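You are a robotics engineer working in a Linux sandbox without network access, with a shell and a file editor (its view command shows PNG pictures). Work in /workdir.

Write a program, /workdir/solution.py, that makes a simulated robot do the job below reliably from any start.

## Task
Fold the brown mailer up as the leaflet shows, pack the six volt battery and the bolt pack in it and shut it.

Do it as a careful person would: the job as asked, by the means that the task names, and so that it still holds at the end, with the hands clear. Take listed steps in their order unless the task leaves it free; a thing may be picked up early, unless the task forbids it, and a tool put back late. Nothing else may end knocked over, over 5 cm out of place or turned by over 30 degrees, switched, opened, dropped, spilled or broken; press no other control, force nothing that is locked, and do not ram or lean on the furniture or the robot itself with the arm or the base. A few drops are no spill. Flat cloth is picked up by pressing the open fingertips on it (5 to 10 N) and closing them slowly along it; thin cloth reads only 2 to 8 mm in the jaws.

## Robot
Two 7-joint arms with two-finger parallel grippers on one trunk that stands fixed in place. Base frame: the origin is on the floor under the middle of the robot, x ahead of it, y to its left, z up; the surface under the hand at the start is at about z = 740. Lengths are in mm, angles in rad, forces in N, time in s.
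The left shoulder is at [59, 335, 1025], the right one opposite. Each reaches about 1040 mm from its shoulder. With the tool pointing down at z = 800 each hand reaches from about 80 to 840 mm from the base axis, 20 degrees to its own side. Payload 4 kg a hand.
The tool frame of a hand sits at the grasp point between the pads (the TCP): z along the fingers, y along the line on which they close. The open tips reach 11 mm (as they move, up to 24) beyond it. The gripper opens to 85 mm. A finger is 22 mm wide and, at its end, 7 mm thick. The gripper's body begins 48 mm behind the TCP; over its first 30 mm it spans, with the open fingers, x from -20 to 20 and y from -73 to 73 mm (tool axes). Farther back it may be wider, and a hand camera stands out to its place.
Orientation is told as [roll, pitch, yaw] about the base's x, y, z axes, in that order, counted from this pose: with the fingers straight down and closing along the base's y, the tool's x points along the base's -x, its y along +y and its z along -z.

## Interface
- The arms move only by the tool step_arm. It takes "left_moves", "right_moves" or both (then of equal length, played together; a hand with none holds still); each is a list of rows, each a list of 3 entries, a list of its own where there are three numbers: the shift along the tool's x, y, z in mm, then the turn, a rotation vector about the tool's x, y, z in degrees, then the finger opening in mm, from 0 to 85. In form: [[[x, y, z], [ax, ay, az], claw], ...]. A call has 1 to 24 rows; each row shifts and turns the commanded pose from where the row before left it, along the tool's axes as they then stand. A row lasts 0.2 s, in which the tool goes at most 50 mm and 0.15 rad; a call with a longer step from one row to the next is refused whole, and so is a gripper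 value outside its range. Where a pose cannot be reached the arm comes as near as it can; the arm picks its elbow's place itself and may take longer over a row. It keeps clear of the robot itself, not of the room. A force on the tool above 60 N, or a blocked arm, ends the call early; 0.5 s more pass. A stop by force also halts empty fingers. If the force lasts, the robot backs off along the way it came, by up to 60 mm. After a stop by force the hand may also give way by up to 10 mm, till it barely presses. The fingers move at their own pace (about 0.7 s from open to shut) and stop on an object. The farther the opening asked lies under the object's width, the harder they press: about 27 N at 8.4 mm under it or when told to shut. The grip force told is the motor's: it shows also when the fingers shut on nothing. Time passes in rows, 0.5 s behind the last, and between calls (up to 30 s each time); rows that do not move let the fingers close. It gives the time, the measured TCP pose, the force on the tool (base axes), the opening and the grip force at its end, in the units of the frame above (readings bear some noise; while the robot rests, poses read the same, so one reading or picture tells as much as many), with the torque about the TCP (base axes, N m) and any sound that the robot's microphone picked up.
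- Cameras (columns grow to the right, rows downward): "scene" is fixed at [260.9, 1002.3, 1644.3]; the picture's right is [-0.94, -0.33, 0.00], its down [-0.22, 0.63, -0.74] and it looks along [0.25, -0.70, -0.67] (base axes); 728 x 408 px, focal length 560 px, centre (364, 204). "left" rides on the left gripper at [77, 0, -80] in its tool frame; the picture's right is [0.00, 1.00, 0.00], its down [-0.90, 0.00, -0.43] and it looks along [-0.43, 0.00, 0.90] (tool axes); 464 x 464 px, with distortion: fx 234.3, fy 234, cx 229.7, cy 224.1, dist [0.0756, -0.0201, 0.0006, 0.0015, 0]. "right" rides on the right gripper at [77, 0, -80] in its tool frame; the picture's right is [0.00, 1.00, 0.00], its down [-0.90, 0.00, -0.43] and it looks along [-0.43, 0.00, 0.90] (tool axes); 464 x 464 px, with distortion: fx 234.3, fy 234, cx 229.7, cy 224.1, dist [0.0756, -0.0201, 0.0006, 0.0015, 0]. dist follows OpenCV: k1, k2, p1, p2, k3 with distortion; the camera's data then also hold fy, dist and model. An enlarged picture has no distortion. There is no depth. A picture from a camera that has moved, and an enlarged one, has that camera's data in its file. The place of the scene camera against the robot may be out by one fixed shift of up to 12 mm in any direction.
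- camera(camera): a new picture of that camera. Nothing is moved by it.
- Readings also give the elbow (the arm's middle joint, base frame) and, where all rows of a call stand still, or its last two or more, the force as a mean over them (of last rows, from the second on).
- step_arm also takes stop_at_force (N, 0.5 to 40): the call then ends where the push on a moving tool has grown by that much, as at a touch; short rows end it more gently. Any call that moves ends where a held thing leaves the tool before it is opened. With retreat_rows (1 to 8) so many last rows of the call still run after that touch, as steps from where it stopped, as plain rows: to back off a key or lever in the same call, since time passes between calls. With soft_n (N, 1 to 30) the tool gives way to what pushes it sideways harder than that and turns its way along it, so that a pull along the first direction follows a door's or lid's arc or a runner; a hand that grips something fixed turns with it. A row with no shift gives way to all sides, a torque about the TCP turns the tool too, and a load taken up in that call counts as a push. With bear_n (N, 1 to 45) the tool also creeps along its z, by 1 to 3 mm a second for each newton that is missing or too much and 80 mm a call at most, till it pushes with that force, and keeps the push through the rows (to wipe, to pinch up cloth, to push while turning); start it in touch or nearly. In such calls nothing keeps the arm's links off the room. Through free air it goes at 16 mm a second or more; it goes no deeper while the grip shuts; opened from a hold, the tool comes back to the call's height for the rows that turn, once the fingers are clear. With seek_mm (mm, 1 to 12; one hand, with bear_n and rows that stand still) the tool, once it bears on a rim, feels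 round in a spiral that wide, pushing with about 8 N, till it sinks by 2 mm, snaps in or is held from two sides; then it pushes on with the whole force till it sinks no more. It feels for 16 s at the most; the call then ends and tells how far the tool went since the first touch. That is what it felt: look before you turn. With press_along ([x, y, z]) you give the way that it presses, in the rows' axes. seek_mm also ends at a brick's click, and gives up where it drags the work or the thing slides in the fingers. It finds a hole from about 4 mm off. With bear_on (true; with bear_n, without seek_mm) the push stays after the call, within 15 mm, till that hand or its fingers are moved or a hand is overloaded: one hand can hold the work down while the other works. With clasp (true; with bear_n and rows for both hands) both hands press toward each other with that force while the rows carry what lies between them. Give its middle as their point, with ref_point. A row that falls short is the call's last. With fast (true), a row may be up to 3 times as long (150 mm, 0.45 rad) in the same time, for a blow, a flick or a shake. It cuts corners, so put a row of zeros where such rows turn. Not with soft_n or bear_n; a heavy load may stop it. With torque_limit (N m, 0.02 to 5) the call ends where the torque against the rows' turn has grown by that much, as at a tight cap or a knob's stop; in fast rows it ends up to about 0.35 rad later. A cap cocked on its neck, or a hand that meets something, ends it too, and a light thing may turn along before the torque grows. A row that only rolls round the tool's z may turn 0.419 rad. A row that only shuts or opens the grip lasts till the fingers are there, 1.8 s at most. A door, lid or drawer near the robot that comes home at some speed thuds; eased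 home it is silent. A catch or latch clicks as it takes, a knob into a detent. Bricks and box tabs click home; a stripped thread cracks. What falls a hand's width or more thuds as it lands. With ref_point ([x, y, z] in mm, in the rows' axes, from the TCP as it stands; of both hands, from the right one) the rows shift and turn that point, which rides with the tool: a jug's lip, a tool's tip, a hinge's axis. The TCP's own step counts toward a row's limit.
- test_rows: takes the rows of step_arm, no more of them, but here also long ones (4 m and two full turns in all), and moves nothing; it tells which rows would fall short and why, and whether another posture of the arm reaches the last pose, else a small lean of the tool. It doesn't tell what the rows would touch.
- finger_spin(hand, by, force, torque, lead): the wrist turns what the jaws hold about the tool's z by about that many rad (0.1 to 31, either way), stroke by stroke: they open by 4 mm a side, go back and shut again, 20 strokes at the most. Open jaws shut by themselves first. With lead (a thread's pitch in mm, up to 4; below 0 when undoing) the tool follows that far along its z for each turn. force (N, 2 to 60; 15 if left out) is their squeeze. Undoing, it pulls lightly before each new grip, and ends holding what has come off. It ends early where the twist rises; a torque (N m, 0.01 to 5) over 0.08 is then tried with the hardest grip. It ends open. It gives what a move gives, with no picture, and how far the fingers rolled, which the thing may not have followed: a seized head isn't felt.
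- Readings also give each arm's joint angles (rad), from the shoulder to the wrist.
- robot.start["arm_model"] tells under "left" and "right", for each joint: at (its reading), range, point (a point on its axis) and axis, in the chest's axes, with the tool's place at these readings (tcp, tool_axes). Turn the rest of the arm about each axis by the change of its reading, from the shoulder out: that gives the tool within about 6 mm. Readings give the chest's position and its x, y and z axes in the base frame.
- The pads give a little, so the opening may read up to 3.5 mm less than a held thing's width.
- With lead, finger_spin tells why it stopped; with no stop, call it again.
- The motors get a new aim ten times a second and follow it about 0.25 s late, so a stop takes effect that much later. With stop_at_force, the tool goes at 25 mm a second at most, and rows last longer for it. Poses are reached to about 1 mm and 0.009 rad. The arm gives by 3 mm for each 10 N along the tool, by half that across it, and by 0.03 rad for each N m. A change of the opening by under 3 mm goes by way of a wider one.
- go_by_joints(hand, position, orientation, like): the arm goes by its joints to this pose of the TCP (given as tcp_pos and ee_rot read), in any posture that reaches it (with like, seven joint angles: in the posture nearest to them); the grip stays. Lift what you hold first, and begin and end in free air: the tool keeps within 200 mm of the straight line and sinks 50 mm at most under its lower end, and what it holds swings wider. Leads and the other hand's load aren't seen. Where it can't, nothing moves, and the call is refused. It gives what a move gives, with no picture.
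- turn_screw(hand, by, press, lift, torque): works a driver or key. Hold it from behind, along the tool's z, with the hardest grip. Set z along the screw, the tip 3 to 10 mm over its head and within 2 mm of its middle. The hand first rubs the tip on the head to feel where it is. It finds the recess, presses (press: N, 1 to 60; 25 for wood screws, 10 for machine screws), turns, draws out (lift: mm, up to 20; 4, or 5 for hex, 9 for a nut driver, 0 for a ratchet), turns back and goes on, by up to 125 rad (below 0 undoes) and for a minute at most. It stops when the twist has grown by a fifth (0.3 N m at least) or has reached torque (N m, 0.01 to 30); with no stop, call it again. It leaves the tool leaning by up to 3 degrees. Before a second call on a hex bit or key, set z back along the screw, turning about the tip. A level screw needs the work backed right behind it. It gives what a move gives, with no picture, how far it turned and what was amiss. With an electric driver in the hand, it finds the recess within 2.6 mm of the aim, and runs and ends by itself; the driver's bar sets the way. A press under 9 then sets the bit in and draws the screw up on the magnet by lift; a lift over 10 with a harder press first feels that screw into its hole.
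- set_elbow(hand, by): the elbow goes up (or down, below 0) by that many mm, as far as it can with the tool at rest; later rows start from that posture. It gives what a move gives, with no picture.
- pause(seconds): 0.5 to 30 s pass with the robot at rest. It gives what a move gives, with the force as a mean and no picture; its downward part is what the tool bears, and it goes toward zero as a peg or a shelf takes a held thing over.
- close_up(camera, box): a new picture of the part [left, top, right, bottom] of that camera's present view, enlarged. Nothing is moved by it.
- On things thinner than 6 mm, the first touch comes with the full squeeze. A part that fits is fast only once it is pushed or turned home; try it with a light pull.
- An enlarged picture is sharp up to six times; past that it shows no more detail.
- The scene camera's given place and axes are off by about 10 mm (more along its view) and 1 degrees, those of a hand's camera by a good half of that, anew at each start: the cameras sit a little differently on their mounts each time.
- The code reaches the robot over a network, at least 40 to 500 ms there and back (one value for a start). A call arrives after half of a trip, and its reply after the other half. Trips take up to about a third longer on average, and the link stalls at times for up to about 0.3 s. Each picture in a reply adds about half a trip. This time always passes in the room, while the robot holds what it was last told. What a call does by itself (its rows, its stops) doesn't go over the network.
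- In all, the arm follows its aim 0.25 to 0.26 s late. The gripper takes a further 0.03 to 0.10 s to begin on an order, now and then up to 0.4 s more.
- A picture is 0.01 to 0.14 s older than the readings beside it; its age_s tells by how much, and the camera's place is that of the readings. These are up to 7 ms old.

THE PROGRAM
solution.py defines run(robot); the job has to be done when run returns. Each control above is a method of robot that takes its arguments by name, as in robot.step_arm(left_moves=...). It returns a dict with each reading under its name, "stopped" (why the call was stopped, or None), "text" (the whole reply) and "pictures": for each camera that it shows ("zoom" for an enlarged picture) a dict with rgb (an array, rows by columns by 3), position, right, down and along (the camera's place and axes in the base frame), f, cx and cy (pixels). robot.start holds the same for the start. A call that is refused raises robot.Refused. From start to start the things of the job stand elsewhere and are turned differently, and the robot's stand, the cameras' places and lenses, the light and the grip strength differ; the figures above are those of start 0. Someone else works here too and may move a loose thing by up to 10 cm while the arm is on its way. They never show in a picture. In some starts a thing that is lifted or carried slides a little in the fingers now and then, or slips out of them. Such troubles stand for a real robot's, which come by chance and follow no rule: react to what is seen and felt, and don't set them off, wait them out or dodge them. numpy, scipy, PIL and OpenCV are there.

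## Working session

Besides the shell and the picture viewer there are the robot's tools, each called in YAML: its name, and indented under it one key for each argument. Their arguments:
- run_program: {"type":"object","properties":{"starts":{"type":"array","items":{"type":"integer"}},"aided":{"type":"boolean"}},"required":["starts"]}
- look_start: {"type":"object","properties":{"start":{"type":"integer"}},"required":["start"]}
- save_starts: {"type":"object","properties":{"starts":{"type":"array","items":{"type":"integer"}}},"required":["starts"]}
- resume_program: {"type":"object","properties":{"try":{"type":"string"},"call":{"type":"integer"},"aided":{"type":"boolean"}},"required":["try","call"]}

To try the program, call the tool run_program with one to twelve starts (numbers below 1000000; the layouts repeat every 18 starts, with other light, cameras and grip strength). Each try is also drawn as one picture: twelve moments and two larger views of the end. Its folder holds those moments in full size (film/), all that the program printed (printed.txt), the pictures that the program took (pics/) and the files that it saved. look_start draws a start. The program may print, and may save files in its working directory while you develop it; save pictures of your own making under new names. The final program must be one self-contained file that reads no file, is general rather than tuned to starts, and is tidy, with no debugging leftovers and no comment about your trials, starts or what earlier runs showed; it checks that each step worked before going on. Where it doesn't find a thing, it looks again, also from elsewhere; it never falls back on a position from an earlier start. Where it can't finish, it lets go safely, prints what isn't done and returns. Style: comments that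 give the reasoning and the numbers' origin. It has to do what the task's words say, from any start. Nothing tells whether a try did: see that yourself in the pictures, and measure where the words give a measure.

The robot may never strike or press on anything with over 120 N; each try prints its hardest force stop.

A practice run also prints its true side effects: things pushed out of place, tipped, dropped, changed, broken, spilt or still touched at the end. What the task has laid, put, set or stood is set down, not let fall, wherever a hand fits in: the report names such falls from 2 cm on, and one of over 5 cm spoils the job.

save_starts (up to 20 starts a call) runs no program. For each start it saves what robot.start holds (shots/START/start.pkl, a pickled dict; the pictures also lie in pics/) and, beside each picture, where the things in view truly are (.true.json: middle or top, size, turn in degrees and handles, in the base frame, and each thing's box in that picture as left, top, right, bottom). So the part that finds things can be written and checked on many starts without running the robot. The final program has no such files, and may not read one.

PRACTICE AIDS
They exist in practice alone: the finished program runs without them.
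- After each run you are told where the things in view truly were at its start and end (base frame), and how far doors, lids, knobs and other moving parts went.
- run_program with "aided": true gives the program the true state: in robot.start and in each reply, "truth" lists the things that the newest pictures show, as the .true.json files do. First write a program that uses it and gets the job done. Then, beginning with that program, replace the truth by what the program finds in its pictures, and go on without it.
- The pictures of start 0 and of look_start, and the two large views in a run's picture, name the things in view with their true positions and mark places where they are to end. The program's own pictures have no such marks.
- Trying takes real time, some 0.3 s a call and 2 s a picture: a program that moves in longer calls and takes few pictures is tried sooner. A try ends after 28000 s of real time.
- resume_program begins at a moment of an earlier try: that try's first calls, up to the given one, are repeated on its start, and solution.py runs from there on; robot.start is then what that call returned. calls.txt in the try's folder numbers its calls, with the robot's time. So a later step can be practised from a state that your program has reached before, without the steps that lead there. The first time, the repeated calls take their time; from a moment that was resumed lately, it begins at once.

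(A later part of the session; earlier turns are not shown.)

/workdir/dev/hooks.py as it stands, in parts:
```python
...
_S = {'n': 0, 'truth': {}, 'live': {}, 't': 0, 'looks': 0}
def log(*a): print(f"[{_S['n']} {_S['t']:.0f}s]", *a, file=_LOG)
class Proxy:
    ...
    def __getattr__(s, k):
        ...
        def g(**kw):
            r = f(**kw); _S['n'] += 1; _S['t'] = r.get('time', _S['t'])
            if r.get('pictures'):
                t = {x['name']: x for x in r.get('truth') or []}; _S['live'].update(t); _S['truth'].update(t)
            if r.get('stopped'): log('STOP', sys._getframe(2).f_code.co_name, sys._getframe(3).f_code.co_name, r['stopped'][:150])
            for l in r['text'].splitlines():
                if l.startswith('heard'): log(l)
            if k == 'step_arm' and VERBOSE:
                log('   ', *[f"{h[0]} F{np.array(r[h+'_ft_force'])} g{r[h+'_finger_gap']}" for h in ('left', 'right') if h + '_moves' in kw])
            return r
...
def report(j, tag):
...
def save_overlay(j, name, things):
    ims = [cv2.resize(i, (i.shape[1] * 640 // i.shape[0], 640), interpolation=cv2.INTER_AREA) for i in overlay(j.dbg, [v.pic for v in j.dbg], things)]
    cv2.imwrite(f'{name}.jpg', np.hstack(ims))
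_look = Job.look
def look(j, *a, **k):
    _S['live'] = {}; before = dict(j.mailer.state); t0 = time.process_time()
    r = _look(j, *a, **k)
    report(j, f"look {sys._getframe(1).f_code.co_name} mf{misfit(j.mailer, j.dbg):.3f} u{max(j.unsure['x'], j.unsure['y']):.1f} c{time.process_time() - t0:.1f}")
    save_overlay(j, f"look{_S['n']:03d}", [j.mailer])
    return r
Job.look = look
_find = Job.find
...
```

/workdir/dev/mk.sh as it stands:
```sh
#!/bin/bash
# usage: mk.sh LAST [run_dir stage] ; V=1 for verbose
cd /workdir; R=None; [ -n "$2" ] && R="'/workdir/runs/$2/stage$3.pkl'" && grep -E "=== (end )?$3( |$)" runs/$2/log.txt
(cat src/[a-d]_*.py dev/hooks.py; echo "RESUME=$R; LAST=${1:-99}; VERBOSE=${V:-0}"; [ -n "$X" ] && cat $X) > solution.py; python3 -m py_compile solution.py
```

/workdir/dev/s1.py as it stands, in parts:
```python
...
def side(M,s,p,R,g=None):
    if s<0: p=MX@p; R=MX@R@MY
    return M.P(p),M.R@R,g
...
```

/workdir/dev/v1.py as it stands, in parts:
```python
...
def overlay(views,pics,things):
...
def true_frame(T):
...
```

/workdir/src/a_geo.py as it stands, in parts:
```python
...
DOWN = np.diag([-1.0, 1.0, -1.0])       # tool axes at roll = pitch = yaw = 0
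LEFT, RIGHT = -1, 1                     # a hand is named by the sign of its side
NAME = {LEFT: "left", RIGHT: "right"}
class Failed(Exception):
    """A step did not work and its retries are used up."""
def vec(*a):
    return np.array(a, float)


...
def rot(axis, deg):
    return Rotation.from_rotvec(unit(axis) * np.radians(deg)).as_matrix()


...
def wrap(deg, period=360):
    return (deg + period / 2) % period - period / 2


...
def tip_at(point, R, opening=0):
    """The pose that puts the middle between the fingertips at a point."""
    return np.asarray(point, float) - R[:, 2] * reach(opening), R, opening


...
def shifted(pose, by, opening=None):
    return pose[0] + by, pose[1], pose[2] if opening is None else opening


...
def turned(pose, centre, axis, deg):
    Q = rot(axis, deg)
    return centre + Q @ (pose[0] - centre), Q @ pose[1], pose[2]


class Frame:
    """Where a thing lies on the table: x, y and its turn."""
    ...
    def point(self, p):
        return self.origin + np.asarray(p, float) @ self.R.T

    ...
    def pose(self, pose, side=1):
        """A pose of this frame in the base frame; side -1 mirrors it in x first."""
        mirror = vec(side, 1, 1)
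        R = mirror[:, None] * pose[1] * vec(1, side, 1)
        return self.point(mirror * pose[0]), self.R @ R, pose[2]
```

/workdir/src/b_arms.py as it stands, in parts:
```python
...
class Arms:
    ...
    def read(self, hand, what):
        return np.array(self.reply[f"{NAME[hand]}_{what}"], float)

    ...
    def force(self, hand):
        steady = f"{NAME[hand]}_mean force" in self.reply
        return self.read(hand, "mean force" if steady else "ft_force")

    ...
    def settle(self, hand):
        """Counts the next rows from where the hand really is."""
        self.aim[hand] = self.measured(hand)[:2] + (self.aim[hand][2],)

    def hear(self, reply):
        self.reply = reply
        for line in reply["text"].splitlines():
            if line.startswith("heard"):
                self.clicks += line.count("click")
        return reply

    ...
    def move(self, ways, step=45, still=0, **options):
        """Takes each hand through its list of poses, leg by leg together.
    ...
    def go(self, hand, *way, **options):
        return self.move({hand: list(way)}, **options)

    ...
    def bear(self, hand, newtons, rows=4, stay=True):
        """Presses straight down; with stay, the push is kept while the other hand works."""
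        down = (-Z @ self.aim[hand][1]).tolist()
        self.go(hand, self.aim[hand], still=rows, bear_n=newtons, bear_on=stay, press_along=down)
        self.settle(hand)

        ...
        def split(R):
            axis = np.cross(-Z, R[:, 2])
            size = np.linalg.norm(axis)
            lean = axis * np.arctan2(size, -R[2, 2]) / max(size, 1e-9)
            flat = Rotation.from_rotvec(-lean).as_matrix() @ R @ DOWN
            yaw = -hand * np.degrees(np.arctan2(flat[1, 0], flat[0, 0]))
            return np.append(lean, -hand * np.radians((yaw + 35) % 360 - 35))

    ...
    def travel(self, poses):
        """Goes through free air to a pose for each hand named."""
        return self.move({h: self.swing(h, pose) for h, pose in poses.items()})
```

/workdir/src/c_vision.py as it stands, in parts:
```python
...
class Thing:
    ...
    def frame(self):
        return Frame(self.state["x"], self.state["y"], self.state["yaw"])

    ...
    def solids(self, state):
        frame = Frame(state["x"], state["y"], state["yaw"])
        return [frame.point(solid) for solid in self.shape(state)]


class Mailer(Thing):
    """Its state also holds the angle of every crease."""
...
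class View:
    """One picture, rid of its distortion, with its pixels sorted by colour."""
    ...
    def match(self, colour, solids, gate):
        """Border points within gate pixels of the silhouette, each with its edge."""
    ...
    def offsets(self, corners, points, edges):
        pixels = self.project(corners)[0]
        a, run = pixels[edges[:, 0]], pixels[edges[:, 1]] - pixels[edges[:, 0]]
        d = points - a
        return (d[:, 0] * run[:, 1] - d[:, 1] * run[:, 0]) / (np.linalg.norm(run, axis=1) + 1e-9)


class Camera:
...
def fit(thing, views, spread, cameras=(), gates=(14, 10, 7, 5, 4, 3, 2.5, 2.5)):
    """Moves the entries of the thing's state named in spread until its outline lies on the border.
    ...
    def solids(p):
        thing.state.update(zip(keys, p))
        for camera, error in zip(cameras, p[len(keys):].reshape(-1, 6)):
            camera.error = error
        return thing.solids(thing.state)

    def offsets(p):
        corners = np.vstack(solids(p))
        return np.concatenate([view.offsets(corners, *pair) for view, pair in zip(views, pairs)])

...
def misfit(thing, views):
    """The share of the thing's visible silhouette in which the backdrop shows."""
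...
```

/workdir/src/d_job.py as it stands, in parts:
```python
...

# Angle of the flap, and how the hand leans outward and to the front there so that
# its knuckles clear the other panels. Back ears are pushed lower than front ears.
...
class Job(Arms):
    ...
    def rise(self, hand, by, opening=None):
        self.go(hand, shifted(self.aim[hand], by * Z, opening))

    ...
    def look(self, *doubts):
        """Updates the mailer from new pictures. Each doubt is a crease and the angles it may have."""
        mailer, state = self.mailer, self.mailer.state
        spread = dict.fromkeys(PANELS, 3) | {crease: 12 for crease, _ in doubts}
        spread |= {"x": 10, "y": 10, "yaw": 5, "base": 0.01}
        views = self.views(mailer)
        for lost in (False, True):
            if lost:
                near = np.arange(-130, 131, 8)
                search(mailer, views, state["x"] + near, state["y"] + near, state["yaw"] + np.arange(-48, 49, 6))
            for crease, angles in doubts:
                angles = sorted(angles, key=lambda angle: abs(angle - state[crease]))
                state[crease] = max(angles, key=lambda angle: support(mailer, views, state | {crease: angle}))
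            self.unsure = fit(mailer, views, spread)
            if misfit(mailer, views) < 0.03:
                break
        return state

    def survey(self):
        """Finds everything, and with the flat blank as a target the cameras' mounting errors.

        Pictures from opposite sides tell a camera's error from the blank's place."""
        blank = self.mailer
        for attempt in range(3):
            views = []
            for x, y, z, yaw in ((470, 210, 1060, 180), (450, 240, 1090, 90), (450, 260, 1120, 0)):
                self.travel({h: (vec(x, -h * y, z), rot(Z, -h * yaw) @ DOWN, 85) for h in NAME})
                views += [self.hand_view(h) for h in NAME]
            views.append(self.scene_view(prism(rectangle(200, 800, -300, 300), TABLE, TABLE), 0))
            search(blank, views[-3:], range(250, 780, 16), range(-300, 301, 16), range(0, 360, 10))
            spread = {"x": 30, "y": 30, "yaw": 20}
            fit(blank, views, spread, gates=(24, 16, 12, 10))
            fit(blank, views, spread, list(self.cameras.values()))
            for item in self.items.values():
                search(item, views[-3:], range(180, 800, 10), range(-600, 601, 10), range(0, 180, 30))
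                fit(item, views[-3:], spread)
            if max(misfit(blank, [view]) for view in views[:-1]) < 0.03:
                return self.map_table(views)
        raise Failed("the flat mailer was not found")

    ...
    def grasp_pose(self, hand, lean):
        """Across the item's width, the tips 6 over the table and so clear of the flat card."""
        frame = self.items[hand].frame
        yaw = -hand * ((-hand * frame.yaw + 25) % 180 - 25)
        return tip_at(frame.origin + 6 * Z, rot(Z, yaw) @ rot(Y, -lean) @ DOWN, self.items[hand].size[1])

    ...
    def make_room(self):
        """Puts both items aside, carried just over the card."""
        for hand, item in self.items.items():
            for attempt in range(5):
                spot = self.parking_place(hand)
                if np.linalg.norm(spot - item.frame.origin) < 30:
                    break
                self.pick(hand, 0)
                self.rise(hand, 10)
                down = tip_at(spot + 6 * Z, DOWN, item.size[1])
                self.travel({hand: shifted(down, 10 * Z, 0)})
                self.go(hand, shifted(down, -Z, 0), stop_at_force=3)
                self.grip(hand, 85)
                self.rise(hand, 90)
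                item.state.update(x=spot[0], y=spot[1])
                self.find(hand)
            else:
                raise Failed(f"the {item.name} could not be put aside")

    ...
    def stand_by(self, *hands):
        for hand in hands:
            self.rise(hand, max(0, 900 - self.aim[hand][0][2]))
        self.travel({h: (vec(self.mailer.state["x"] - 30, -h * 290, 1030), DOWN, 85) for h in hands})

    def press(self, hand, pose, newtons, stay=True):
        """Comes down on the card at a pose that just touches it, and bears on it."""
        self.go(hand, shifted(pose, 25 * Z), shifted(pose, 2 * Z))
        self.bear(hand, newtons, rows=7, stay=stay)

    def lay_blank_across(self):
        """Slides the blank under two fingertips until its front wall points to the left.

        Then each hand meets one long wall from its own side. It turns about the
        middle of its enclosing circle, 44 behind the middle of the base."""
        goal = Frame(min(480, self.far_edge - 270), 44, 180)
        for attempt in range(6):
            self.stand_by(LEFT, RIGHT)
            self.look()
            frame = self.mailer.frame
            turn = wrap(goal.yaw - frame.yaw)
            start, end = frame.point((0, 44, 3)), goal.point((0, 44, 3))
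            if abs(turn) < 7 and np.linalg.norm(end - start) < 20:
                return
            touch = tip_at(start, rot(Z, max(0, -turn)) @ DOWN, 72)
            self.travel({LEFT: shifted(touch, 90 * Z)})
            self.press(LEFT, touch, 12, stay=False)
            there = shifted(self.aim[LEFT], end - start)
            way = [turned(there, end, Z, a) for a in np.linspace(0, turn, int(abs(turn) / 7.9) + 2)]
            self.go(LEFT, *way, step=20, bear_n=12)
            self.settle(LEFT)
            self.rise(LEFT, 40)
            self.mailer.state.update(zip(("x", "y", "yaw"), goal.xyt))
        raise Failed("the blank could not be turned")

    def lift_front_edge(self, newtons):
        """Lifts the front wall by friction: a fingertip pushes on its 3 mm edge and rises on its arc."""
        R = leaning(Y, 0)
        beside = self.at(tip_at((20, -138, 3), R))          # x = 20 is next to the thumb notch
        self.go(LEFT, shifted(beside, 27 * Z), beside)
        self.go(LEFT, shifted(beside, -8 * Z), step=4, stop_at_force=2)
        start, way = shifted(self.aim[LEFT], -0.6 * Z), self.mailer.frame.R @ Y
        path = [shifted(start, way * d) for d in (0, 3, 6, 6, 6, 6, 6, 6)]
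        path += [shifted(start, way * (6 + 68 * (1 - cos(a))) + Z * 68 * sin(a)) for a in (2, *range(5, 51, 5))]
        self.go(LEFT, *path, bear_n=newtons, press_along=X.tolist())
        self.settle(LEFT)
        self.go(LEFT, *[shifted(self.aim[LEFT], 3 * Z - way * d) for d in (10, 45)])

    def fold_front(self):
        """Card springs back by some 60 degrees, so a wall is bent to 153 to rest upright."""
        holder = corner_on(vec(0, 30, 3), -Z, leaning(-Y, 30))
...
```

```bash
cd /workdir; cut -c1-200 runs/034_start4/log.txt;  cut -c1-200 runs/034_start5/log.txt
```

```text
[0 0s] === 0 finding the things
[20 20s] survey [509.7 -86.2 103.8] err[-1.6  0.2 -0.1] tilt0
[20 20s] edges 230.0 720.0 [ 4.6 -4.8 -9.4  0.2  0.1  0.2] [-0.9  1.4  1.3  0.3 -0.2 -0.1] [-6.6 11.7 -7.8 -0.5  0.7  1.3]
[20 20s] === 1 making room
[23 29s] find battery [595.3 206.5   3.2] [-0.7  3.5  0.2]
[29 41s] STOP go make_room stopped in row 1 (left hand): the force on the tool changed by as much as was asked; the commanded pose now lies on the row's line, as far along as th
[32 44s] find battery [597.2 430.    0.5] [0.2 3.  0.5]
[32 44s] === 2 laying the blank ready
[38 50s] look lay_blank_across mf0.000 u0.3 c0.3 [510.  -86.3 103.8] err[-1.5  0.2 -0.1] tilt0
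[42 61s] STOP go lay_blank_across stopped in row 7 (left hand): the held thing left the tool; the commanded pose is now the measured one
[44 65s] STOP go rise stopped in row 1 (left hand): the held thing left the tool; the commanded pose is now the measured one
[51 73s] look lay_blank_across mf0.112 u0.7 c1.0 [433.3  -6.8 202.9] err[-72.5  29.6  97. ] tilt0 F=9 lo=4/0
[55 84s] STOP go lay_blank_across stopped in row 5 (left hand): the held thing left the tool; the commanded pose is now the measured one
[57 86s] STOP go rise stopped in row 1 (left hand): the held thing left the tool; the commanded pose is now the measured one
[64 92s] look lay_blank_across mf0.112 u0.9 c0.8 [421.9  15.1 205.9] err[-82.5  32.9 100.7] tilt0 F=12 lo=-3/0
[69 105s] STOP go rise stopped in row 1 (left hand): the held thing left the tool; the commanded pose is now the measured one
[76 111s] look lay_blank_across mf0.104 u0.8 c0.8 [429.6  21.5 203.4] err[-81.1  29.9  99.5] tilt0 F=10 lw=-3/0 lo=-11/0 lt=-4/0 li=-4/-0 ro=-5/0 rt=-3/-0
[81 122s] STOP go rise stopped in row 1 (left hand): the held thing left the tool; the commanded pose is now the measured one
[88 129s] look lay_blank_across mf0.099 u0.8 c0.8 [431.3  26.8 201.8] err[-80.6  30.8  99.4] tilt0 F=10 tuck=-5 lw=-6/0 lo=-14/0 lt=-9/0 li=-9/-0 ro=-6/0 rt=-3/-0
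[93 142s] STOP go rise stopped in row 1 (left hand): the held thing left the tool; the commanded pose is now the measured one
[100 148s] look lay_blank_across mf0.101 u0.8 c0.8 [435.  33. 200.] err[-78.2  34.   99.1] tilt0 F=8 tuck=-6 lfe=-6 lw=-8/0 lo=-12/0 lt=-10/0 li=-11/-0 rfe=-4/0 ro=-5/0 rt=-4/-0
[105 160s] STOP go rise stopped in row 1 (left hand): the held thing left the tool; the commanded pose is now the measured one
[106 161s] FAILED laying the blank ready Failed('the blank could not be turned') 
[0 0s] === 0 finding the things
[10 12s] survey [346.1  10.4 281.9] err[-1.   1.6  0.1] tilt0
[10 12s] edges 180.0 665.0 [-0.8 -0.2 -7.4 -0.4  0.3 -0.3] [ 0.3 -3.6  2.2  0.1  0.1 -0. ] [-9.   8.2  8.  -0.1 -0.4  0.3]
[10 12s] === 1 making room
[13 18s] find battery [413.1 269.6  33.4] [-0.9  0.6 -0.6]
[19 28s] STOP go make_room stopped in row 1 (left hand): the force on the tool changed by as much as was asked; the commanded pose now lies on the row's line, as far along as th
[22 30s] find battery [416.1 425.3   0.1] [ 0.1  0.3 -0.9]
[25 33s] find bolt pack [ 532.3 -315.7   25.1] [-0.7  1.3  0.1]
[34 51s] find bolt pack [ 530.2 -423.4   -0.1] [ 0.2  0.6 -0.1]
[34 51s] === 2 laying the blank ready
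[40 55s] look lay_blank_across mf0.001 u0.3 c0.3 [346.5   9.9 281.8] err[-0.6  1.1  0.1] tilt0
[45 67s] STOP go rise stopped in row 1 (left hand): the held thing left the tool; the commanded pose is now the measured one
[52 72s] look lay_blank_across mf0.110 u1.0 c0.9 [392.   62.2 173.3] err[  42.    64.  -108.2] tilt0 lo=5/0
[57 81s] STOP go rise stopped in row 1 (left hand): the held thing left the tool; the commanded pose is now the measured one
[64 86s] look lay_blank_across mf0.153 u1.1 c0.9 [424.7 108.2 158.7] err[  70.5  117.2 -123. ] tilt0 lo=3/0 ro=-5/0
[69 95s] STOP go rise stopped in row 1 (left hand): the held thing left the tool; the commanded pose is now the measured one
[76 100s] look lay_blank_across mf0.097 u0.8 c0.9 [402.8  17.5 185.8] err[ 55.3  66.1 -98.9] tilt0 B=-4 lid=-3 ro=-13/0
[81 109s] STOP go rise stopped in row 1 (left hand): the held thing left the tool; the commanded pose is now the measured one
[88 114s] look lay_blank_across mf0.094 u0.8 c0.9 [395.6  28.7 184.5] err[ 55.9  65.7 -99.2] tilt0 B=-4 lt=-4/-0 li=-4/-0 ro=-16/0
[88 114s] === 3 folding the front wall
[92 119s] look fold_front mf0.082 u0.7 c0.8 [386.1  31.9 177.9] err[  46.3   69.  -105.8] tilt0 F=-7/0 lfe=-7/0 lt=-3/-0 li=-3/-0 ro=-18/0
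[96 126s] STOP go lift_front_edge stopped in row 2 (left hand): the force on the tool changed by as much as was asked; the commanded pose now lies on the row's line, as far along as th
[101 131s] look fold_front mf0.074 u0.7 c0.9 [386.1  22.  177.4] err[  46.3   58.6 -106.1] tilt0 F=6/0 B=3/0 lfe=-14/0 lt=-3/-0 li=-3/-0 rfe=-4
[103 134s] STOP go lift_front_edge stopped in row 2 (left hand): the force on the tool changed by as much as was asked; the commanded pose now lies on the row's line, as far along as th
[108 140s] look fold_front mf0.044 u1.9 c1.0 [449.8 -45.  129.5] err[ 109.    -8.6 -154. ] tilt0 F=35/0 B=7/0 lid=3/-0 lfe=-15/0 lt=-3/-0 li=-3/-0 rfe=-8 rw=5/0 rt=-3/0 ri=-3
[116 158s] look fold_front mf0.103 u1.1 c1.1 [398.9  41.5 163.6] err[  58.3   77.9 -119.9] tilt0 F=84/0 B=3/0 lfe=-18/0 lo=8/0 rfe=-14 rw=4/0 ro=-7/0 rt=-7/0 ri=-6
[116 158s] === end 4
```

```bash
cd /workdir; cat > dev/x.py <<'E'
def exp(j):
    def tf():
        _S['live']={}; j.robot.camera(camera='scene'); j.robot.camera(camera='left'); return true_frame(_S['live'])
    j.stand_by(LEFT,RIGHT); M=j.mailer.frame
    touch=tip_at(M.point((0,20,3)),DOWN); j.travel({LEFT:shifted(touch,90*Z)}); j.press(LEFT,touch,5,stay=False)
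    for N,d in ((4,vec(0,50,0)),(10,vec(0,50,0)),(20,vec(0,-60,0))):
        j.bear(LEFT,N,stay=False); a=tf(); j.go(LEFT,shifted(j.aim[LEFT],d),step=10,bear_n=N); log(N,j.force(LEFT),tf()-a); j.settle(LEFT)
    j.rise(LEFT,100); M=Frame(*tf())
    P={LEFT:tip_at(M.point((170,0,3)),DOWN),RIGHT:tip_at(M.point((-170,0,3)),DOWN)}
    j.travel({h:shifted(p,90*Z) for h,p in P.items()}); j.move({h:[shifted(p,2*Z)] for h,p in P.items()})
    for N,t in ((6,30),(12,-60)):
        j.move({h:[j.aim[h]] for h in P},still=6,bear_n=N); a=tf()
        j.move({h:[shifted(j.aim[h],turned(j.aim[h],M.origin,Z,x)[0]-j.aim[h][0]) for x in np.linspace(0,t,8)] for h in P},step=15,bear_n=N); log(N,t,j.force(LEFT),j.force(RIGHT),tf()-a)
Job.steps=lambda j:[('x',lambda:exp(j))]*3
E
X=dev/x.py V=1 dev/mk.sh 3 034_start4 2
```

```text
[32 44s] === 2 laying the blank ready
```

resume_program:
  try: "034_start4"
  call: 32
  aided: true

```text
start 4: the program ran to its end; ended at 93 s after 41 calls; force stops 0; side effects: post box right roll is still touched; post box right inner is still touched; post box left side is still touched; post box left roll is still touched; picture: runs/035_start4/film.png
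truly, at the start (base frame, mm): brown mailer middle [511.0, -87.0, 741.0], turned 104.0 degrees; six volt battery middle [596.0, 203.0, 752.0], turned 3.0 degrees; brown mailer inside top [508.0, -88.0, 743.0], turned 104.0 degrees; bolt pack middle [591.0, -408.0, 749.0], turned 173.0 degrees; brown mailer left inner wall middle [560.0, -282.0, 741.0], turned to 0.0 degrees (shut 90.0, open 0.0); brown mailer left wall top middle [551.0, -247.0, 741.0], turned to 0.0 degrees (shut 90.0, open 0.0); brown mailer left outer wall middle [542.0, -210.0, 741.0], turned to -0.0 degrees (shut 90.0, open 0.0); brown mailer right inner wall middle [463.0, 109.0, 741.0], turned to 0.0 degrees (shut 90.0, open 0.0); brown mailer right wall top middle [472.0, 74.0, 741.0], turned to 0.0 degrees (shut 90.0, open 0.0); brown mailer left back ear middle [455.0, -218.0, 741.0], turned to 0.0 degrees (shut 90.0, open 0.0); brown mailer right outer wall middle [481.0, 37.0, 741.0], turned to -0.0 degrees (shut 90.0, open 0.0); brown mailer right back ear middle [400.0, 3.0, 741.0], turned to 0.0 degrees (shut 90.0, open 0.0); brown mailer left front ear middle [623.0, -176.0, 741.0], turned to -0.0 degrees (shut 90.0, open 0.0); brown mailer right front ear middle [568.0, 45.0, 741.0], turned to -0.0 degrees (shut 90.0, open 0.0); brown mailer left lid wing middle [368.0, -232.0, 741.0], turned to 0.0 degrees (shut 90.0, open 0.0); brown mailer right lid wing middle [317.0, -24.0, 741.0], turned to 0.0 degrees (shut 90.0, open 0.0)
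truly, at the end (base frame, mm): brown mailer middle [502.0, -72.0, 742.0], turned 81.0 degrees; brown mailer inside top [498.0, -71.0, 743.0], turned 81.0 degrees; bolt pack middle [591.0, -408.0, 749.0], turned 173.0 degrees; brown mailer left wall top middle [476.0, -235.0, 741.0], turned to 0.2 degrees (shut 90.0, open 0.0); brown mailer right wall top middle [527.0, 91.0, 741.0], turned to -0.2 degrees (shut 90.0, open 0.0); brown mailer left outer wall middle [482.0, -198.0, 741.0], turned to -0.0 degrees (shut 90.0, open 0.0); brown mailer left inner wall middle [470.0, -271.0, 742.0], turned to 0.1 degrees (shut 90.0, open 0.0); brown mailer right inner wall middle [533.0, 127.0, 741.0], turned to 0.2 degrees (shut 90.0, open 0.0); brown mailer right outer wall middle [522.0, 54.0, 741.0], turned to -0.0 degrees (shut 90.0, open 0.0); brown mailer right front ear middle [605.0, 27.0, 742.0], turned to 0.0 degrees (shut 90.0, open 0.0); brown mailer left back ear middle [398.0, -171.0, 742.0], turned to 0.4 degrees (shut 90.0, open 0.0); brown mailer left front ear middle [570.0, -198.0, 742.0], turned to 0.1 degrees (shut 90.0, open 0.0); brown mailer right back ear middle [434.0, 54.0, 742.0], turned to 0.2 degrees (shut 90.0, open 0.0); brown mailer front wall middle [588.0, -85.0, 742.0], turned to 0.1 degrees (shut 90.0, open 0.0); brown mailer back wall middle [415.0, -58.0, 742.0], turned to -0.0 degrees (shut 90.0, open 0.0); brown mailer right lid wing middle [346.0, 61.0, 742.0], turned to 0.2 degrees (shut 90.0, open 0.0)
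truly, parts that move: brown mailer left inner wall turns from 90 (shut) to 0 (open) degrees: 0 at the start, 0 to 0.1 on the way, 0.1 at the end; brown mailer left wall top turns from 90 (shut) to 0 (open) degrees: 0 at the start, -0.1 to 0.3 on the way, 0.2 at the end; brown mailer left outer wall turns from 90 (shut) to 0 (open) degrees: -0 at the start, -0 to 0.1 on the way, -0 at the end; brown mailer right inner wall turns from 90 (shut) to 0 (open) degrees: 0 at the start, 0 to 0.2 on the way, 0.2 at the end; brown mailer right wall top turns from 90 (shut) to 0 (open) degrees: 0 at the start, -0.2 to 0 on the way, -0.2 at the end; brown mailer left back ear turns from 90 (shut) to 0 (open) degrees: 0 at the start, 0 to 0.4 on the way, 0.4 at the end; brown mailer right outer wall turns from 90 (shut) to 0 (open) degrees: -0 at the start, -0 to 0.4 on the way, -0 at the end; brown mailer right back ear turns from 90 (shut) to 0 (open) degrees: 0 at the start, 0 to 0.2 on the way, 0.2 at the end
done
```

```bash
cd /workdir; cut -c1-160 runs/035*/log.txt
```

```text
[32 44s] === 2 x
[33 44s]     l F[ 0.2  0.6 -0.8] g85.3
[34 44s]     r F[0.6 0.2 0.4] g85.1
[35 47s]     l F[-0.6  1.3 -0.2] g85.3 r F[-0.4  0.4  0.6] g85.1
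[36 51s]     l F[-0.8 -0.7  1. ] g0.1
[37 52s]     l F[0.7 0.7 0.1] g0.1
[38 54s]     l F[-1.2  1.4  5.3] g0.1
[39 56s]     l F[-1.1  1.8  3.8] g0.1
[42 59s]     l F[ 0.  -1.4  3.5] g0.1
[44 59s] 4 [ 0.  -1.4  3.5] [ 0.5 19.9  0.4]
[45 62s]     l F[-2.5 -1.3 10.6] g0.1
[48 65s]     l F[-0.8 -2.8  7.4] g0.1
[50 65s] 10 [-0.8 -2.8  7.4] [ 1.9 31.2  0.6]
[51 67s]     l F[-3.9 -0.4 20.4] g0.1
[54 70s]     l F[-0.2  8.5 18.9] g0.1
[56 70s] 20 [-0.2  8.5 18.9] [  2.1 -31.6  -0.6]
[57 74s]     l F[ 0.9 -0.2 -0.4] g0.1
[60 77s]     l F[-0.4 -0.7 -0.1] g0.1 r F[-0.2 -0.1 -0.1] g0.0
[61 79s]     l F[-0.3  0.2  0.1] g0.1 r F[ 0.2 -0.4  0. ] g0.0
[62 81s]     l F[-1.6  1.5  6.1] g0.1 r F[-0.7  0.2  5.5] g0.0
[65 84s]     l F[2.4 1.7 6.9] g0.1 r F[-3.2 -1.2  7.7] g0.0
[67 84s] 6 30 [2.4 1.7 6.9] [-3.2 -1.2  7.7] [-6.  -4.  12.9]
[68 88s]     l F[ 1.   3.2 11.3] g0.1 r F[-3.3 -1.5 11.8] g0.0
[71 92s]     l F[-4.8  0.5 11. ] g0.1 r F[ 5.6 -0.4 10.4] g0.0
[73 92s] 12 -60 [-4.8  0.5 11. ] [ 5.6 -0.4 10.4] [ -7.9  -0.8 -36.4]
[73 92s] === end 3
```

```bash
cd /workdir; cat >> dev/v1.py <<'E'
def load(d,lo=0,hi=9999):
    out=[]
    for f in sorted(glob.glob(f'/workdir/runs/{d}/pics/*.png')):
        n,c=f.split('/')[-1][:-4].split('_')[:2]
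        if lo<=int(n)<=hi:
            p=json.load(open(f[:-4]+'.json')); p['rgb']=cv2.imread(f)[...,::-1].copy(); out.append(('scene' if c=='zoom' else c,p))
    return out
E
cat > tmp/t.py <<'E'
import sys; sys.path.insert(0,'dev')
from v1 import *
s=4
T={t['name']:t for f in glob.glob(f'shots/{s}/pics/*.true.json') for t in json.load(open(f))['things']}; tr=true_frame(T)
P=load('034_start4',1,10); print([(n,p['position']) for n,p in P])
C={n:Camera(n,vec(8,8,8,.6,.6,.6)*(2 if n=='scene' else 1)) for n in('left','right','scene')}
V=[View(C[n],p) for n,p in P]; m=Mailer(); m.state.update(zip(('x','y','yaw'),tr))
fit(m,V,{'x':30,'y':30,'yaw':20},C.values()); print(m.frame.xyt-tr,[round(misfit(m,[v]),3) for v in V],[c.table_hue for c in C.values()])
o=overlay(V,[p for n,p in P],[m]); cv2.imwrite('tmp/a.png',np.vstack([np.hstack([cv2.resize(i,(500,500)) for i in o[k:6:2]]) for k in(0,1)]))
for n,p in load('034_start4',1,40):
    c=Camera(n,vec(30,30,30,2,2,2)); c.table_hue=C[n].table_hue; v=View(c,p); m=Mailer(); m.state.update(zip(('x','y','yaw'),tr))
    fit(m,[v],{'x':1e-3},[c]); pr=v.match('card',m.solids(m.state),2.5); r=v.offsets(np.vstack(m.solids(m.state)),*pr)
    print('  ',n,c.error,len(r),'%.2f %.2f'%(r.mean(),r.std()),p['position'],p['age_s'])
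E
python3 tmp/t.py
```

```text
[('left', [416.8, 73.4, 1146.9]), ('right', [481.1, -274.3, 1105.0]), ('left', [420.9, 87.6, 1150.6]), ('right', [479.9, -273.5, 1105.6]), ('left', [374.5, 261.6, 1202.0]), ('right', [373.0, -260.5, 1198.0])]
[-1.51  0.18 -0.11] [np.float64(0.001), np.float64(0.002), np.float64(0.001), np.float64(0.002), np.float64(0.0), np.float64(0.0)] [array([-0.07,  0.03], dtype=float32), array([-0.07,  0.  ], dtype=float32), None]
   left [  1.28  -1.15 -10.14   0.61   0.42   0.12] 411 0.04 0.45 [416.8, 73.4, 1146.9] 0.033
   right [ 2.3   4.81  2.03  0.48 -0.4  -0.26] 491 0.05 0.49 [481.1, -274.3, 1105.0] 0.05
   left [  0.89  -0.67 -10.08   0.66   0.47   0.13] 412 0.03 0.47 [420.9, 87.6, 1150.6] 0.018
   right [ 2.51  4.62  2.49  0.51 -0.4  -0.25] 496 0.05 0.49 [479.9, -273.5, 1105.6] 0.025
   left [  0.89  -7.64 -12.53  -0.27   0.57   0.14] 447 -0.00 0.36 [374.5, 261.6, 1202.0] 0.023
   right [ 1.07  2.06  0.93  0.17 -0.43 -0.24] 795 -0.05 0.42 [373.0, -260.5, 1198.0] 0.02
   scene [-6.54 11.42 -6.86 -0.5   0.59  1.26] 1011 0.02 0.57 [204.0, 580.1, 1306.3] 0.023
   left [  1.94 -10.37 -12.09  -0.54   0.44  -0.12] 300 -0.02 0.43 [402.1, 192.6, 1186.1] 0.018
   right [-2.46  1.35  2.23  0.1   0.11 -0.06] 528 0.01 0.34 [395.0, -198.2, 1184.1] 0.045
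   left [  3.42  -9.22 -11.71  -0.41   0.28  -0.14] 280 -0.01 0.46 [407.6, 184.3, 1183.5] 0.019
   right [-2.36  1.38  2.07  0.07  0.1  -0.05] 527 0.02 0.35 [393.7, -198.5, 1183.8] 0.023
   left [  1.49  -7.12 -12.19  -0.2    0.5    0.16] 453 0.01 0.37 [371.4, 260.7, 1200.9] 0.041
   right [ 0.7   2.3   0.94  0.19 -0.4  -0.24] 794 -0.05 0.42 [373.1, -257.3, 1197.6] 0.051
   scene [-6.52 11.41 -6.91 -0.5   0.59  1.26] 980 0.01 0.56 [204.0, 580.1, 1306.3] 0.018
   left [ 1.41 -6.57 -8.94 -0.09  0.08 -0.22] 293 -0.03 0.46 [516.4, 197.9, 900.8] 0.037
   left [0. 0. 0. 0. 0. 0.] 0 nan nan [518.6, 428.2, 935.7] 0.03/workdir/tmp/t.py:13: RuntimeWarning: Mean of empty slice.
  print('  ',n,c.error,len(r),'%.2f %.2f'%(r.mean(),r.std()),p['position'],p['age_s'])
numpy/_core/_methods.py:144: RuntimeWarning: invalid value encountered in scalar divide
  ret = ret.dtype.type(ret / rcount)
numpy/_core/_methods.py:222: RuntimeWarning: Degrees of freedom <= 0 for slice
  ret = _var(a, axis=axis, dtype=dtype, out=out, ddof=ddof,
numpy/_core/_methods.py:180: RuntimeWarning: invalid value encountered in divide
  arrmean = um.true_divide(arrmean, div, out=arrmean,
numpy/_core/_methods.py:214: RuntimeWarning: invalid value encountered in scalar divide
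  ret = ret.dtype.type(ret / rcount)
```

View /workdir/tmp/a.png

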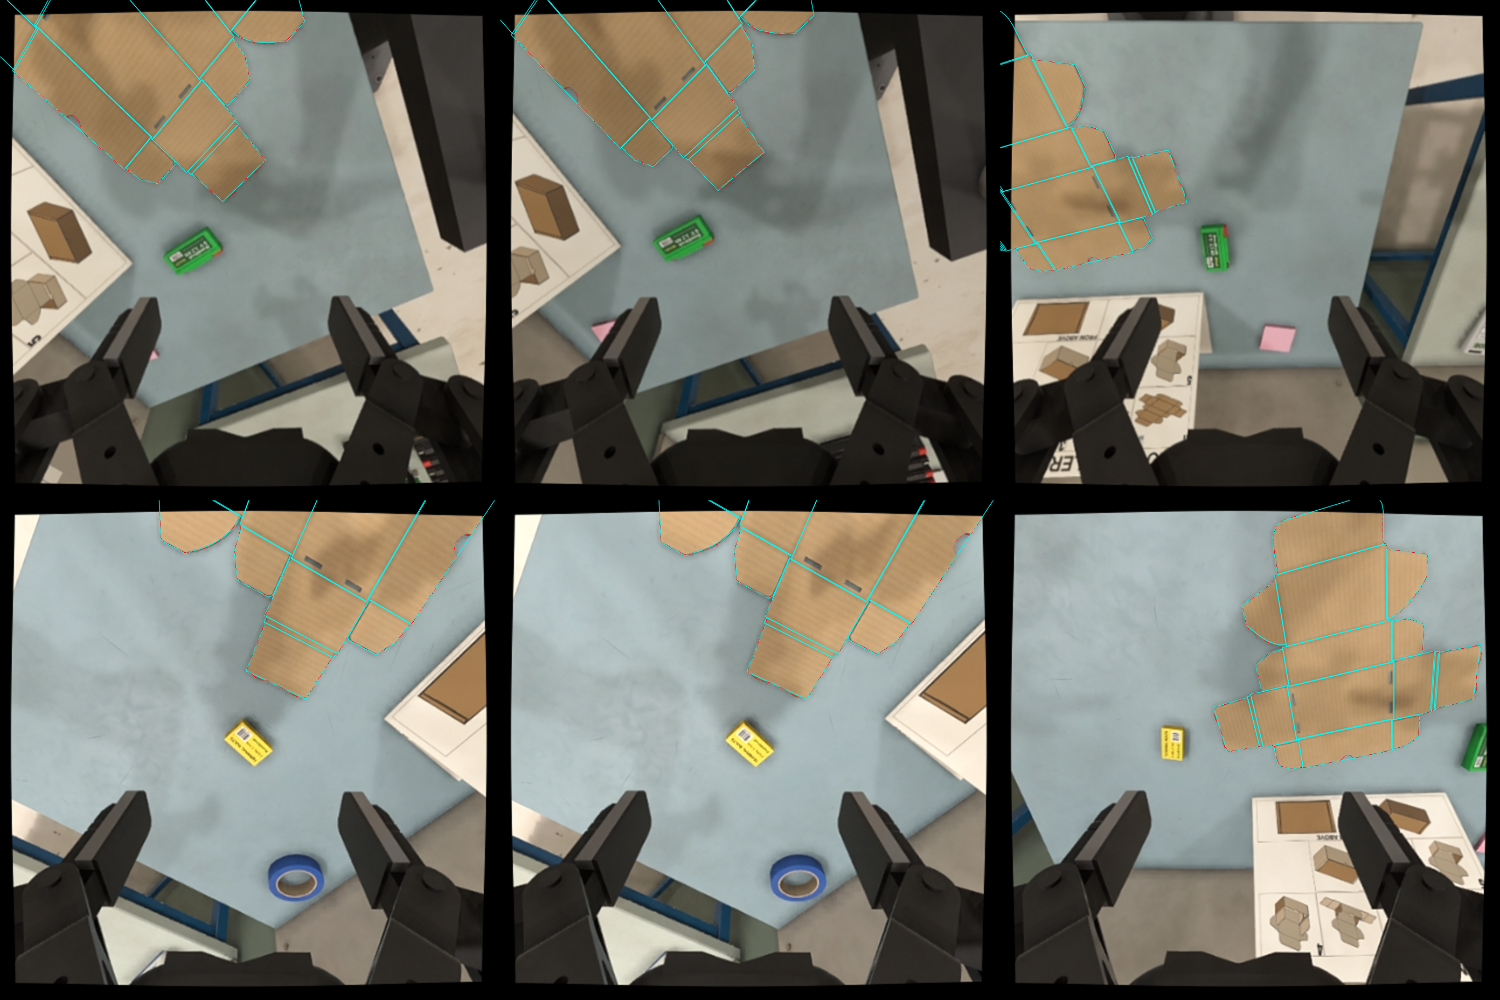

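```bash
cd /workdir; cat > tmp/t.py <<'E'
import pickle,numpy as np
np.set_printoptions(precision=2,suppress=True,linewidth=200)
for s in range(18):
    d=pickle.load(open(f'shots/{s}/start.pkl','rb'))
    print(s,*[f"{np.array(d[h+'_tcp_pos']).round()} {np.array(d[h+'_ee_rot'])} {np.array(d[h+'_joint angles'])}" for h in('left','right')])
print([k for k in d]); print(d['arm_model']['left'])
E
python3 tmp/t.py; head -12 runs/034_start4/calls.txt
```

```text
0 [ 482.  250. 1037.] [0. 0. 0.] [-0.28  0.38 -0.67  1.51  0.24  1.34  2.73] [ 524. -145.  999.] [-0.  0.  0.] [ 0.02  0.56 -0.61  1.35  0.32  1.33  2.5 ]
1 [ 542.   45. 1070.] [0. 0. 0.] [ 0.37  0.65 -0.37  0.9   0.22  1.63  2.48] [ 497. -382. 1011.] [ 0. -0.  0.] [ 0.69  0.64  1.4   1.58 -0.63  1.46 -2.4 ]
2 [ 436.  146. 1061.] [0. 0. 0.] [ 0.07  0.31 -0.53  1.49  0.16  1.39  2.53] [ 486. -244. 1035.] [ 0. -0.  0.] [-0.55  0.63 -1.31  1.49  0.61  1.48  2.38]
3 [551. 272. 978.] [0. 0. 0.] [-0.5   0.81 -1.25  1.4   0.76  1.46  2.42] [ 532. -112.  989.] [ 0. -0.  0.] [ 0.17  0.59 -0.47  1.29  0.26  1.32  2.51]
4 [ 447.  106. 1071.] [0. 0. 0.] [ 0.21  0.37 -0.46  1.36  0.16  1.45  2.47] [ 557. -385. 1014.] [0. 0. 0.] [ 0.39  0.58  0.89  1.35 -0.44  1.41 -2.66]
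5 [502. 209. 973.] [0. 0. 0.] [-0.23  0.54 -0.78  1.55  0.39  1.22  2.52] [ 490. -235. 1039.] [ 0. -0.  0.] [-0.46  0.56 -1.13  1.46  0.5   1.44  2.47]
6 [560. 283. 980.] [ 0. -0.  0.] [-0.35  0.64 -0.79  1.38  0.45  1.31  2.68] [ 505. -200.  986.] [0. 0. 0.] [-0.25  0.56 -0.87  1.5   0.44  1.28  2.47]
7 [ 463.  284. 1038.] [0. 0. 0.] [-0.32  0.3  -0.58  1.58  0.17  1.31  2.86] [ 375.  -27. 1066.] [0. 0. 0.] [ 0.71  0.31 -0.07  1.42  0.02  1.41  2.36]
8 [532. 110. 982.] [0. 0. 0.] [ 0.13  0.61 -0.54  1.3   0.31  1.31  2.47] [ 448. -307. 1075.] [0. 0. 0.] [-0.84  0.58 -1.51  1.53  0.58  1.57  2.48]
9 [518. 164. 996.] [0. 0. 0.] [-0.08  0.56 -0.72  1.4   0.37  1.31  2.49] [ 493. -229. 1052.] [ 0. -0.  0.] [-0.45  0.57 -1.17  1.41  0.52  1.49  2.44]
10 [497. 219. 986.] [0. 0. 0.] [-0.23  0.49 -0.72  1.55  0.34  1.23  2.59] [ 496. -223.  995.] [0. 0. 0.] [-0.4   0.59 -1.06  1.53  0.52  1.32  2.43]
11 [509. 190. 980.] [ 0. -0.  0.] [-0.18  0.56 -0.78  1.49  0.4   1.25  2.49] [ 498. -218. 1029.] [ 0. -0.  0.] [-0.39  0.57 -1.09  1.45  0.5   1.42  2.44]
12 [ 489.  366. 1072.] [0. 0. 0.] [ 0.66  0.43  1.15  1.46 -0.39  1.5  -2.66] [ 373.  -48. 1067.] [ 0. -0.  0.] [ 0.58  0.28 -0.2   1.47  0.06  1.4   2.36]
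13 [ 449.   99. 1080.] [0. 0. 0.] [ 0.21  0.38 -0.5   1.32  0.18  1.48  2.45] [ 494. -227. 1061.] [ 0. -0.  0.] [-0.43  0.55 -1.12  1.39  0.48  1.5   2.48]
14 [ 489.  236. 1002.] [0. 0. 0.] [-0.29  0.45 -0.76  1.55  0.32  1.26  2.63] [ 531. -116.  999.] [0. 0. 0.] [ 0.1   0.6  -0.59  1.28  0.33  1.35  2.46]
15 [ 486.  242. 1017.] [-0. -0.  0.] [-0.26  0.41 -0.66  1.54  0.25  1.28  2.7 ] [ 527. -135. 1020.] [ 0. -0.  0.] [ 0.    0.59 -0.71  1.27  0.37  1.41  2.46]
16 [ 473.  268. 1000.] [0. 0. 0.] [-0.35  0.39 -0.7   1.63  0.26  1.22  2.74] [ 502. -206. 1025.] [0. 0. 0.] [-0.31  0.55 -0.97  1.43  0.45  1.4   2.47]
17 [ 329.  551. 1080.] [0. 0. 0.] [-0.49  0.09  0.23  1.66 -0.02  1.4  -2.43] [ 525. -329.  988.] [0. 0. 0.] [-0.59  0.61 -1.    1.49  0.53  1.32  2.68]
['stopped', 'text', 'time', 'left_tcp_pos', 'left_ee_rot', 'left_ft_force', 'left_moment', 'left_finger_gap', 'left_grip_force', 'left_joint angles', 'left_elbow', 'right_tcp_pos', 'right_ee_rot', 'right_ft_force', 'right_moment', 'right_finger_gap', 'right_grip_force', 'right_joint angles', 'right_elbow', 'chest position', 'chest axes', 'pictures', 'arm_model']
{'at': [-0.48834, 0.08674, 0.2248, 1.65841, -0.01972, 1.39871, -2.42601], 'range': [[-3.05433, 3.05433], [-2.19911, 2.19911], [-3.05433, 3.05433], [0.03491, 2.53073], [-3.05433, 3.05433], [-2.04204, 2.04204], [-3.05433, 3.05433]], 'point': [[60.0, 330.0, -128.4], [57.5, 334.7, 0.0], [70.6, 348.9, 209.6], [90.8, 352.7, 419.1], [250.0, 482.6, 383.2], [328.8, 550.9, 365.1], [329.0, 550.8, 197.6]], 'axis': [[0.0, 0.0, -1.0], [-0.4692, 0.8831, 0.0], [0.0765, 0.0406, 0.9962], [-0.6535, 0.7567, 0.0193], [0.7435, 0.6464, -0.1713], [-0.6562, 0.7546, 0.0], [0.0, -0.0001, -1.0]], 'slides': [False, False, False, False, False, False, False], 'tcp': [329.0, 550.8, 55.6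], 'tool_axes': [[-1.0, -0.0001, 0.0], [-0.0001, 1.0, -0.0001], [0.0, -0.0001, -1.0]]}
1 2.6 s step_arm
2 2.9 s camera
3 3.4 s camera
4 4.6 s step_arm
5 4.8 s camera
6 5.3 s camera
7 8.3 s step_arm
8 8.6 s camera
9 9.1 s camera
10 9.6 s close_up
11 14.7 s step_arm
12 15.0 s camera
```

```bash
cd /workdir; cat > tmp/t.py <<'E'
import sys; sys.path.insert(0,'dev')
from v1 import *
for s in (0,4):
    d=pickle.load(open(f'shots/{s}/start.pkl','rb'))
    for h in('left','right'): print(s,h,d['arm_model'][h]['axis'],d[h+'_elbow'])
print(d['text'][:1500])
for n,p in load('034_start4',1,20): print(n,p['position'],np.degrees(np.arctan2(-p['along'][1],p['along'][0])*-1).round())
E
python3 tmp/t.py
```

```text
0 left [[0.0, 0.0, -1.0], [-0.2721, 0.9623, 0.0], [0.3557, 0.1006, 0.9292], [0.3378, 0.9131, -0.2282], [0.8926, -0.3878, -0.2302], [0.3985, 0.9172, 0.0001], [0.0, 0.0001, -1.0]] [204.5, 380.2, 1417.8]
0 right [[0.0, 0.0, 1.0], [-0.0227, 0.9997, 0.0], [-0.5338, -0.0121, -0.8455], [-0.5036, 0.8078, 0.3063], [-0.7796, -0.5777, 0.2418], [-0.5956, 0.8033, -0.0013], [-0.0003, 0.0014, 1.0]] [282.5, -330.6, 1381.7]
4 left [[0.0, 0.0, -1.0], [0.2111, 0.9775, 0.0], [0.3518, -0.076, 0.933], [0.5961, 0.7867, -0.1607], [0.7786, -0.6152, -0.1236], [0.62, 0.7846, 0.0], [0.0001, -0.0001, -1.0]] [207.5, 305.5, 1419.4]
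4 right [[0.0, 0.0, 1.0], [-0.3846, 0.9231, 0.0], [-0.5033, -0.2097, -0.8383], [0.3581, 0.8323, -0.4232], [-0.8762, 0.4562, 0.1558], [0.4618, 0.887, 0.0001], [-0.0002, -0.0001, 1.0]] [279.6, -244.9, 1374.8]
time: 0.0
left_tcp_pos: [447.4, 106.1, 1071.2]
left_ee_rot: [0.0, 0.0, 0.001]
left_ft_force: [-0.3, -0.2, -0.7]
left_moment: [-0.02, 0.05, 0.0]
left_finger_gap: 85.3
left_grip_force: 0.0
left_joint angles: [0.213, 0.368, -0.463, 1.365, 0.162, 1.447, 2.473]
left_elbow: [207.5, 305.5, 1419.4]
right_tcp_pos: [556.7, -385.0, 1013.8]
right_ee_rot: [0.0, 0.0, 0.0]
right_ft_force: [0.1, -0.2, -0.7]
right_moment: [-0.02, 0.03, -0.02]
right_finger_gap: 85.1
right_grip_force: 0.0
right_joint angles: [0.394, 0.576, 0.888, 1.354, -0.443, 1.414, -2.662]
right_elbow: [279.6, -244.9, 1374.8]
chest position: [0.0, 0.0, 1024.8]
chest axes: [[1.0, 0.0004, 0.0], [-0.0004, 1.0, 0.0], [0.0, 0.0, 1.0]]
left [416.8, 73.4, 1146.9] 61.0
right [481.1, -274.3, 1105.0] -51.0
left [420.9, 87.6, 1150.6] 65.0
right [479.9, -273.5, 1105.6] -51.0
left [374.5, 261.6, 1202.0] 0.0
right [373.0, -260.5, 1198.0] 0.0
scene [204.0, 580.1, 1306.3] -65.0
left [402.1, 192.6, 1186.1] 46.0
right [395.0, -198.2, 1184.1] -41.0
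left [407.6, 184.3, 1183.5] 53.0
right [393.7, -198.5, 1183.8] -41.0
```

```bash
cd /workdir; python3 - <<'E'
import re
s=open('src/d_job.py').read()
a=s.index('    def lay_blank_across'); b=s.index('    def lift_front_edge')
s=s[:a]+'''    def lay_blank_across(self):
        """Slides the blank round until its front wall points to the left.

        Then each hand meets one long wall from its own side. Card slips under a
        fingertip as easily as on the table, so it is caged by two opposite notches.
        It turns about the middle of its enclosing circle, 44 behind that of the base."""
        goal = Frame(min(480, self.far_edge - 275), 44, 180)
        for attempt in range(8):
            self.stand_by(LEFT, RIGHT)
            self.look()
            frame = self.mailer.frame
            need, end = wrap(goal.yaw - frame.yaw), goal.point(44 * Y)
            shift = end - frame.point(44 * Y)
            if abs(need) < 7 and np.linalg.norm(shift) < 20:
                return
            # The line between the hands stays within 55 degrees of the shoulders'.
            strokes = []
            for pair in NOTCH_PAIRS:
                right, left = sorted(pair, key=lambda notch: frame.point(notch[0])[1])
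                line = frame.R @ (left[0] - right[0])
                slant = np.degrees(np.arctan2(-line[0], line[1]))
                if abs(slant) < 55:
                    turn = np.clip(need, -55 - slant, 55 - slant)
                    strokes.append((abs(turn) - abs(slant) / 100, turn, {LEFT: left, RIGHT: right}))
            _, turn, notches = max(strokes, key=lambda stroke: stroke[0])

            def tips(clear):
                return {h: frame.point(corner + clear * way) for h, (corner, way) in notches.items()}

            R = {h: rot(Z, -h * 20) @ DOWN for h in NAME}
            self.travel({h: tip_at(p + 90 * Z, R[h]) for h, p in tips(19).items()})
            self.move({h: [tip_at(p + 4 * Z, R[h])] for h, p in tips(19).items()})
            self.move({h: [self.aim[h]] for h in NAME}, still=8, bear_n=2.5)
            # A tip's corners reach 13.3 from its middle.
            ways = {}
            for h, p in tips(13).items():
                caged = vec(*p[:2], self.aim[h][0][2])
                arc = [end + rot(Z, a) @ (caged + shift - end) for a in np.linspace(0, turn, int(abs(turn) / 5) + 2)]
                ways[h] = [(point, R[h], 0) for point in [caged] + arc]
            self.move(ways, step=20, bear_n=2.5)
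            for h in NAME:
                self.settle(h)
            self.move({h: [shifted(self.aim[h], 170 * Z)] for h in NAME})
            place = end - rot(Z, frame.yaw + turn) @ (44 * Y)
            self.mailer.state.update(x=place[0], y=place[1], yaw=frame.yaw + turn)
        raise Failed("the blank could not be turned")

'''+s[b:]
s=s.replace('''# Angle of the flap, and how''','''# Inner corners of the blank that face each other, each with the way out of it: beside
# a front ear, and across from it beside the back ear or between wing and tuck flap.
NOTCH_PAIRS = [((vec(140.3 * s, -55.5, 0), vec(s, -1, 0)), other) for s in (-1, 1)
               for other in ((vec(-140.3 * s, 55.5, 0), vec(-s, 1, 0)), (vec(-78 * s, 221.8, 0), vec(-s, 0.7, 0)))]
# Angle of the flap, and how''')
s=s.replace('''            if misfit(mailer, views) < 0.03:
                break
        return state
''','''            if misfit(mailer, views) < 0.04:
                return state
        raise Failed("the mailer does not look as it should")
''')
s=s.replace('''        blank = self.mailer
''','''        blank = self.mailer
        for h in NAME:
            self.repose(h, (vec(450, -h * 260, 1120), DOWN))
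''')
s=s.replace("yaw = -hand * ((-hand * frame.yaw + 25) % 180 - 25)","yaw = -hand * (-hand * frame.yaw % 180)")
s=s.replace("tip_at(spot + 6 * Z, DOWN, item.size[1])","tip_at(spot + 6 * Z, rot(Z, -hand * 20) @ DOWN, item.size[1])")
open('src/d_job.py','w').write(s)
s=open('src/b_arms.py').read()
s+='''
    def repose(self, hand, pose):
        """Goes to a pose with the elbow out and the wrist wound as swing expects it."""
        turn = Rotation.from_matrix(pose[1] @ DOWN).as_euler("xyz")
        self.hear(self.robot.go_by_joints(hand=NAME[hand], position=pose[0].tolist(), orientation=turn.tolist(),
                                          like=[-0.4, 0.45, -0.9, 1.45, 0.4, 1.45, 2.6]))
        self.settle(hand)
'''
open('src/b_arms.py','w').write(s)
s=open('dev/hooks.py').read()
s=s.replace("""                if l.startswith('heard'): log(l)
""","""                if 'pictures' not in k and k not in ('camera', 'close_up') and not l.startswith(('left_', 'right_', 'chest', 'time', 'left ', 'right ', 'stopped')) and l != 'taken': log('TEXT', sys._getframe(3).f_code.co_name, l[:200])
""").replace("r['stopped'][:150]","r['stopped'][8:70]")
s=s.replace("""    r = _look(j, *a, **k)
    report(""","""    try: return _look(j, *a, **k)
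    finally:
      report(""").replace("""    save_overlay(j, f"look{_S['n']:03d}", [j.mailer])
    return r
""","""      save_overlay(j, f"look{_S['n']:03d}", [j.mailer])
""")
open('dev/hooks.py','w').write(s)
E
dev/mk.sh 7
```

```text
(no output)
```

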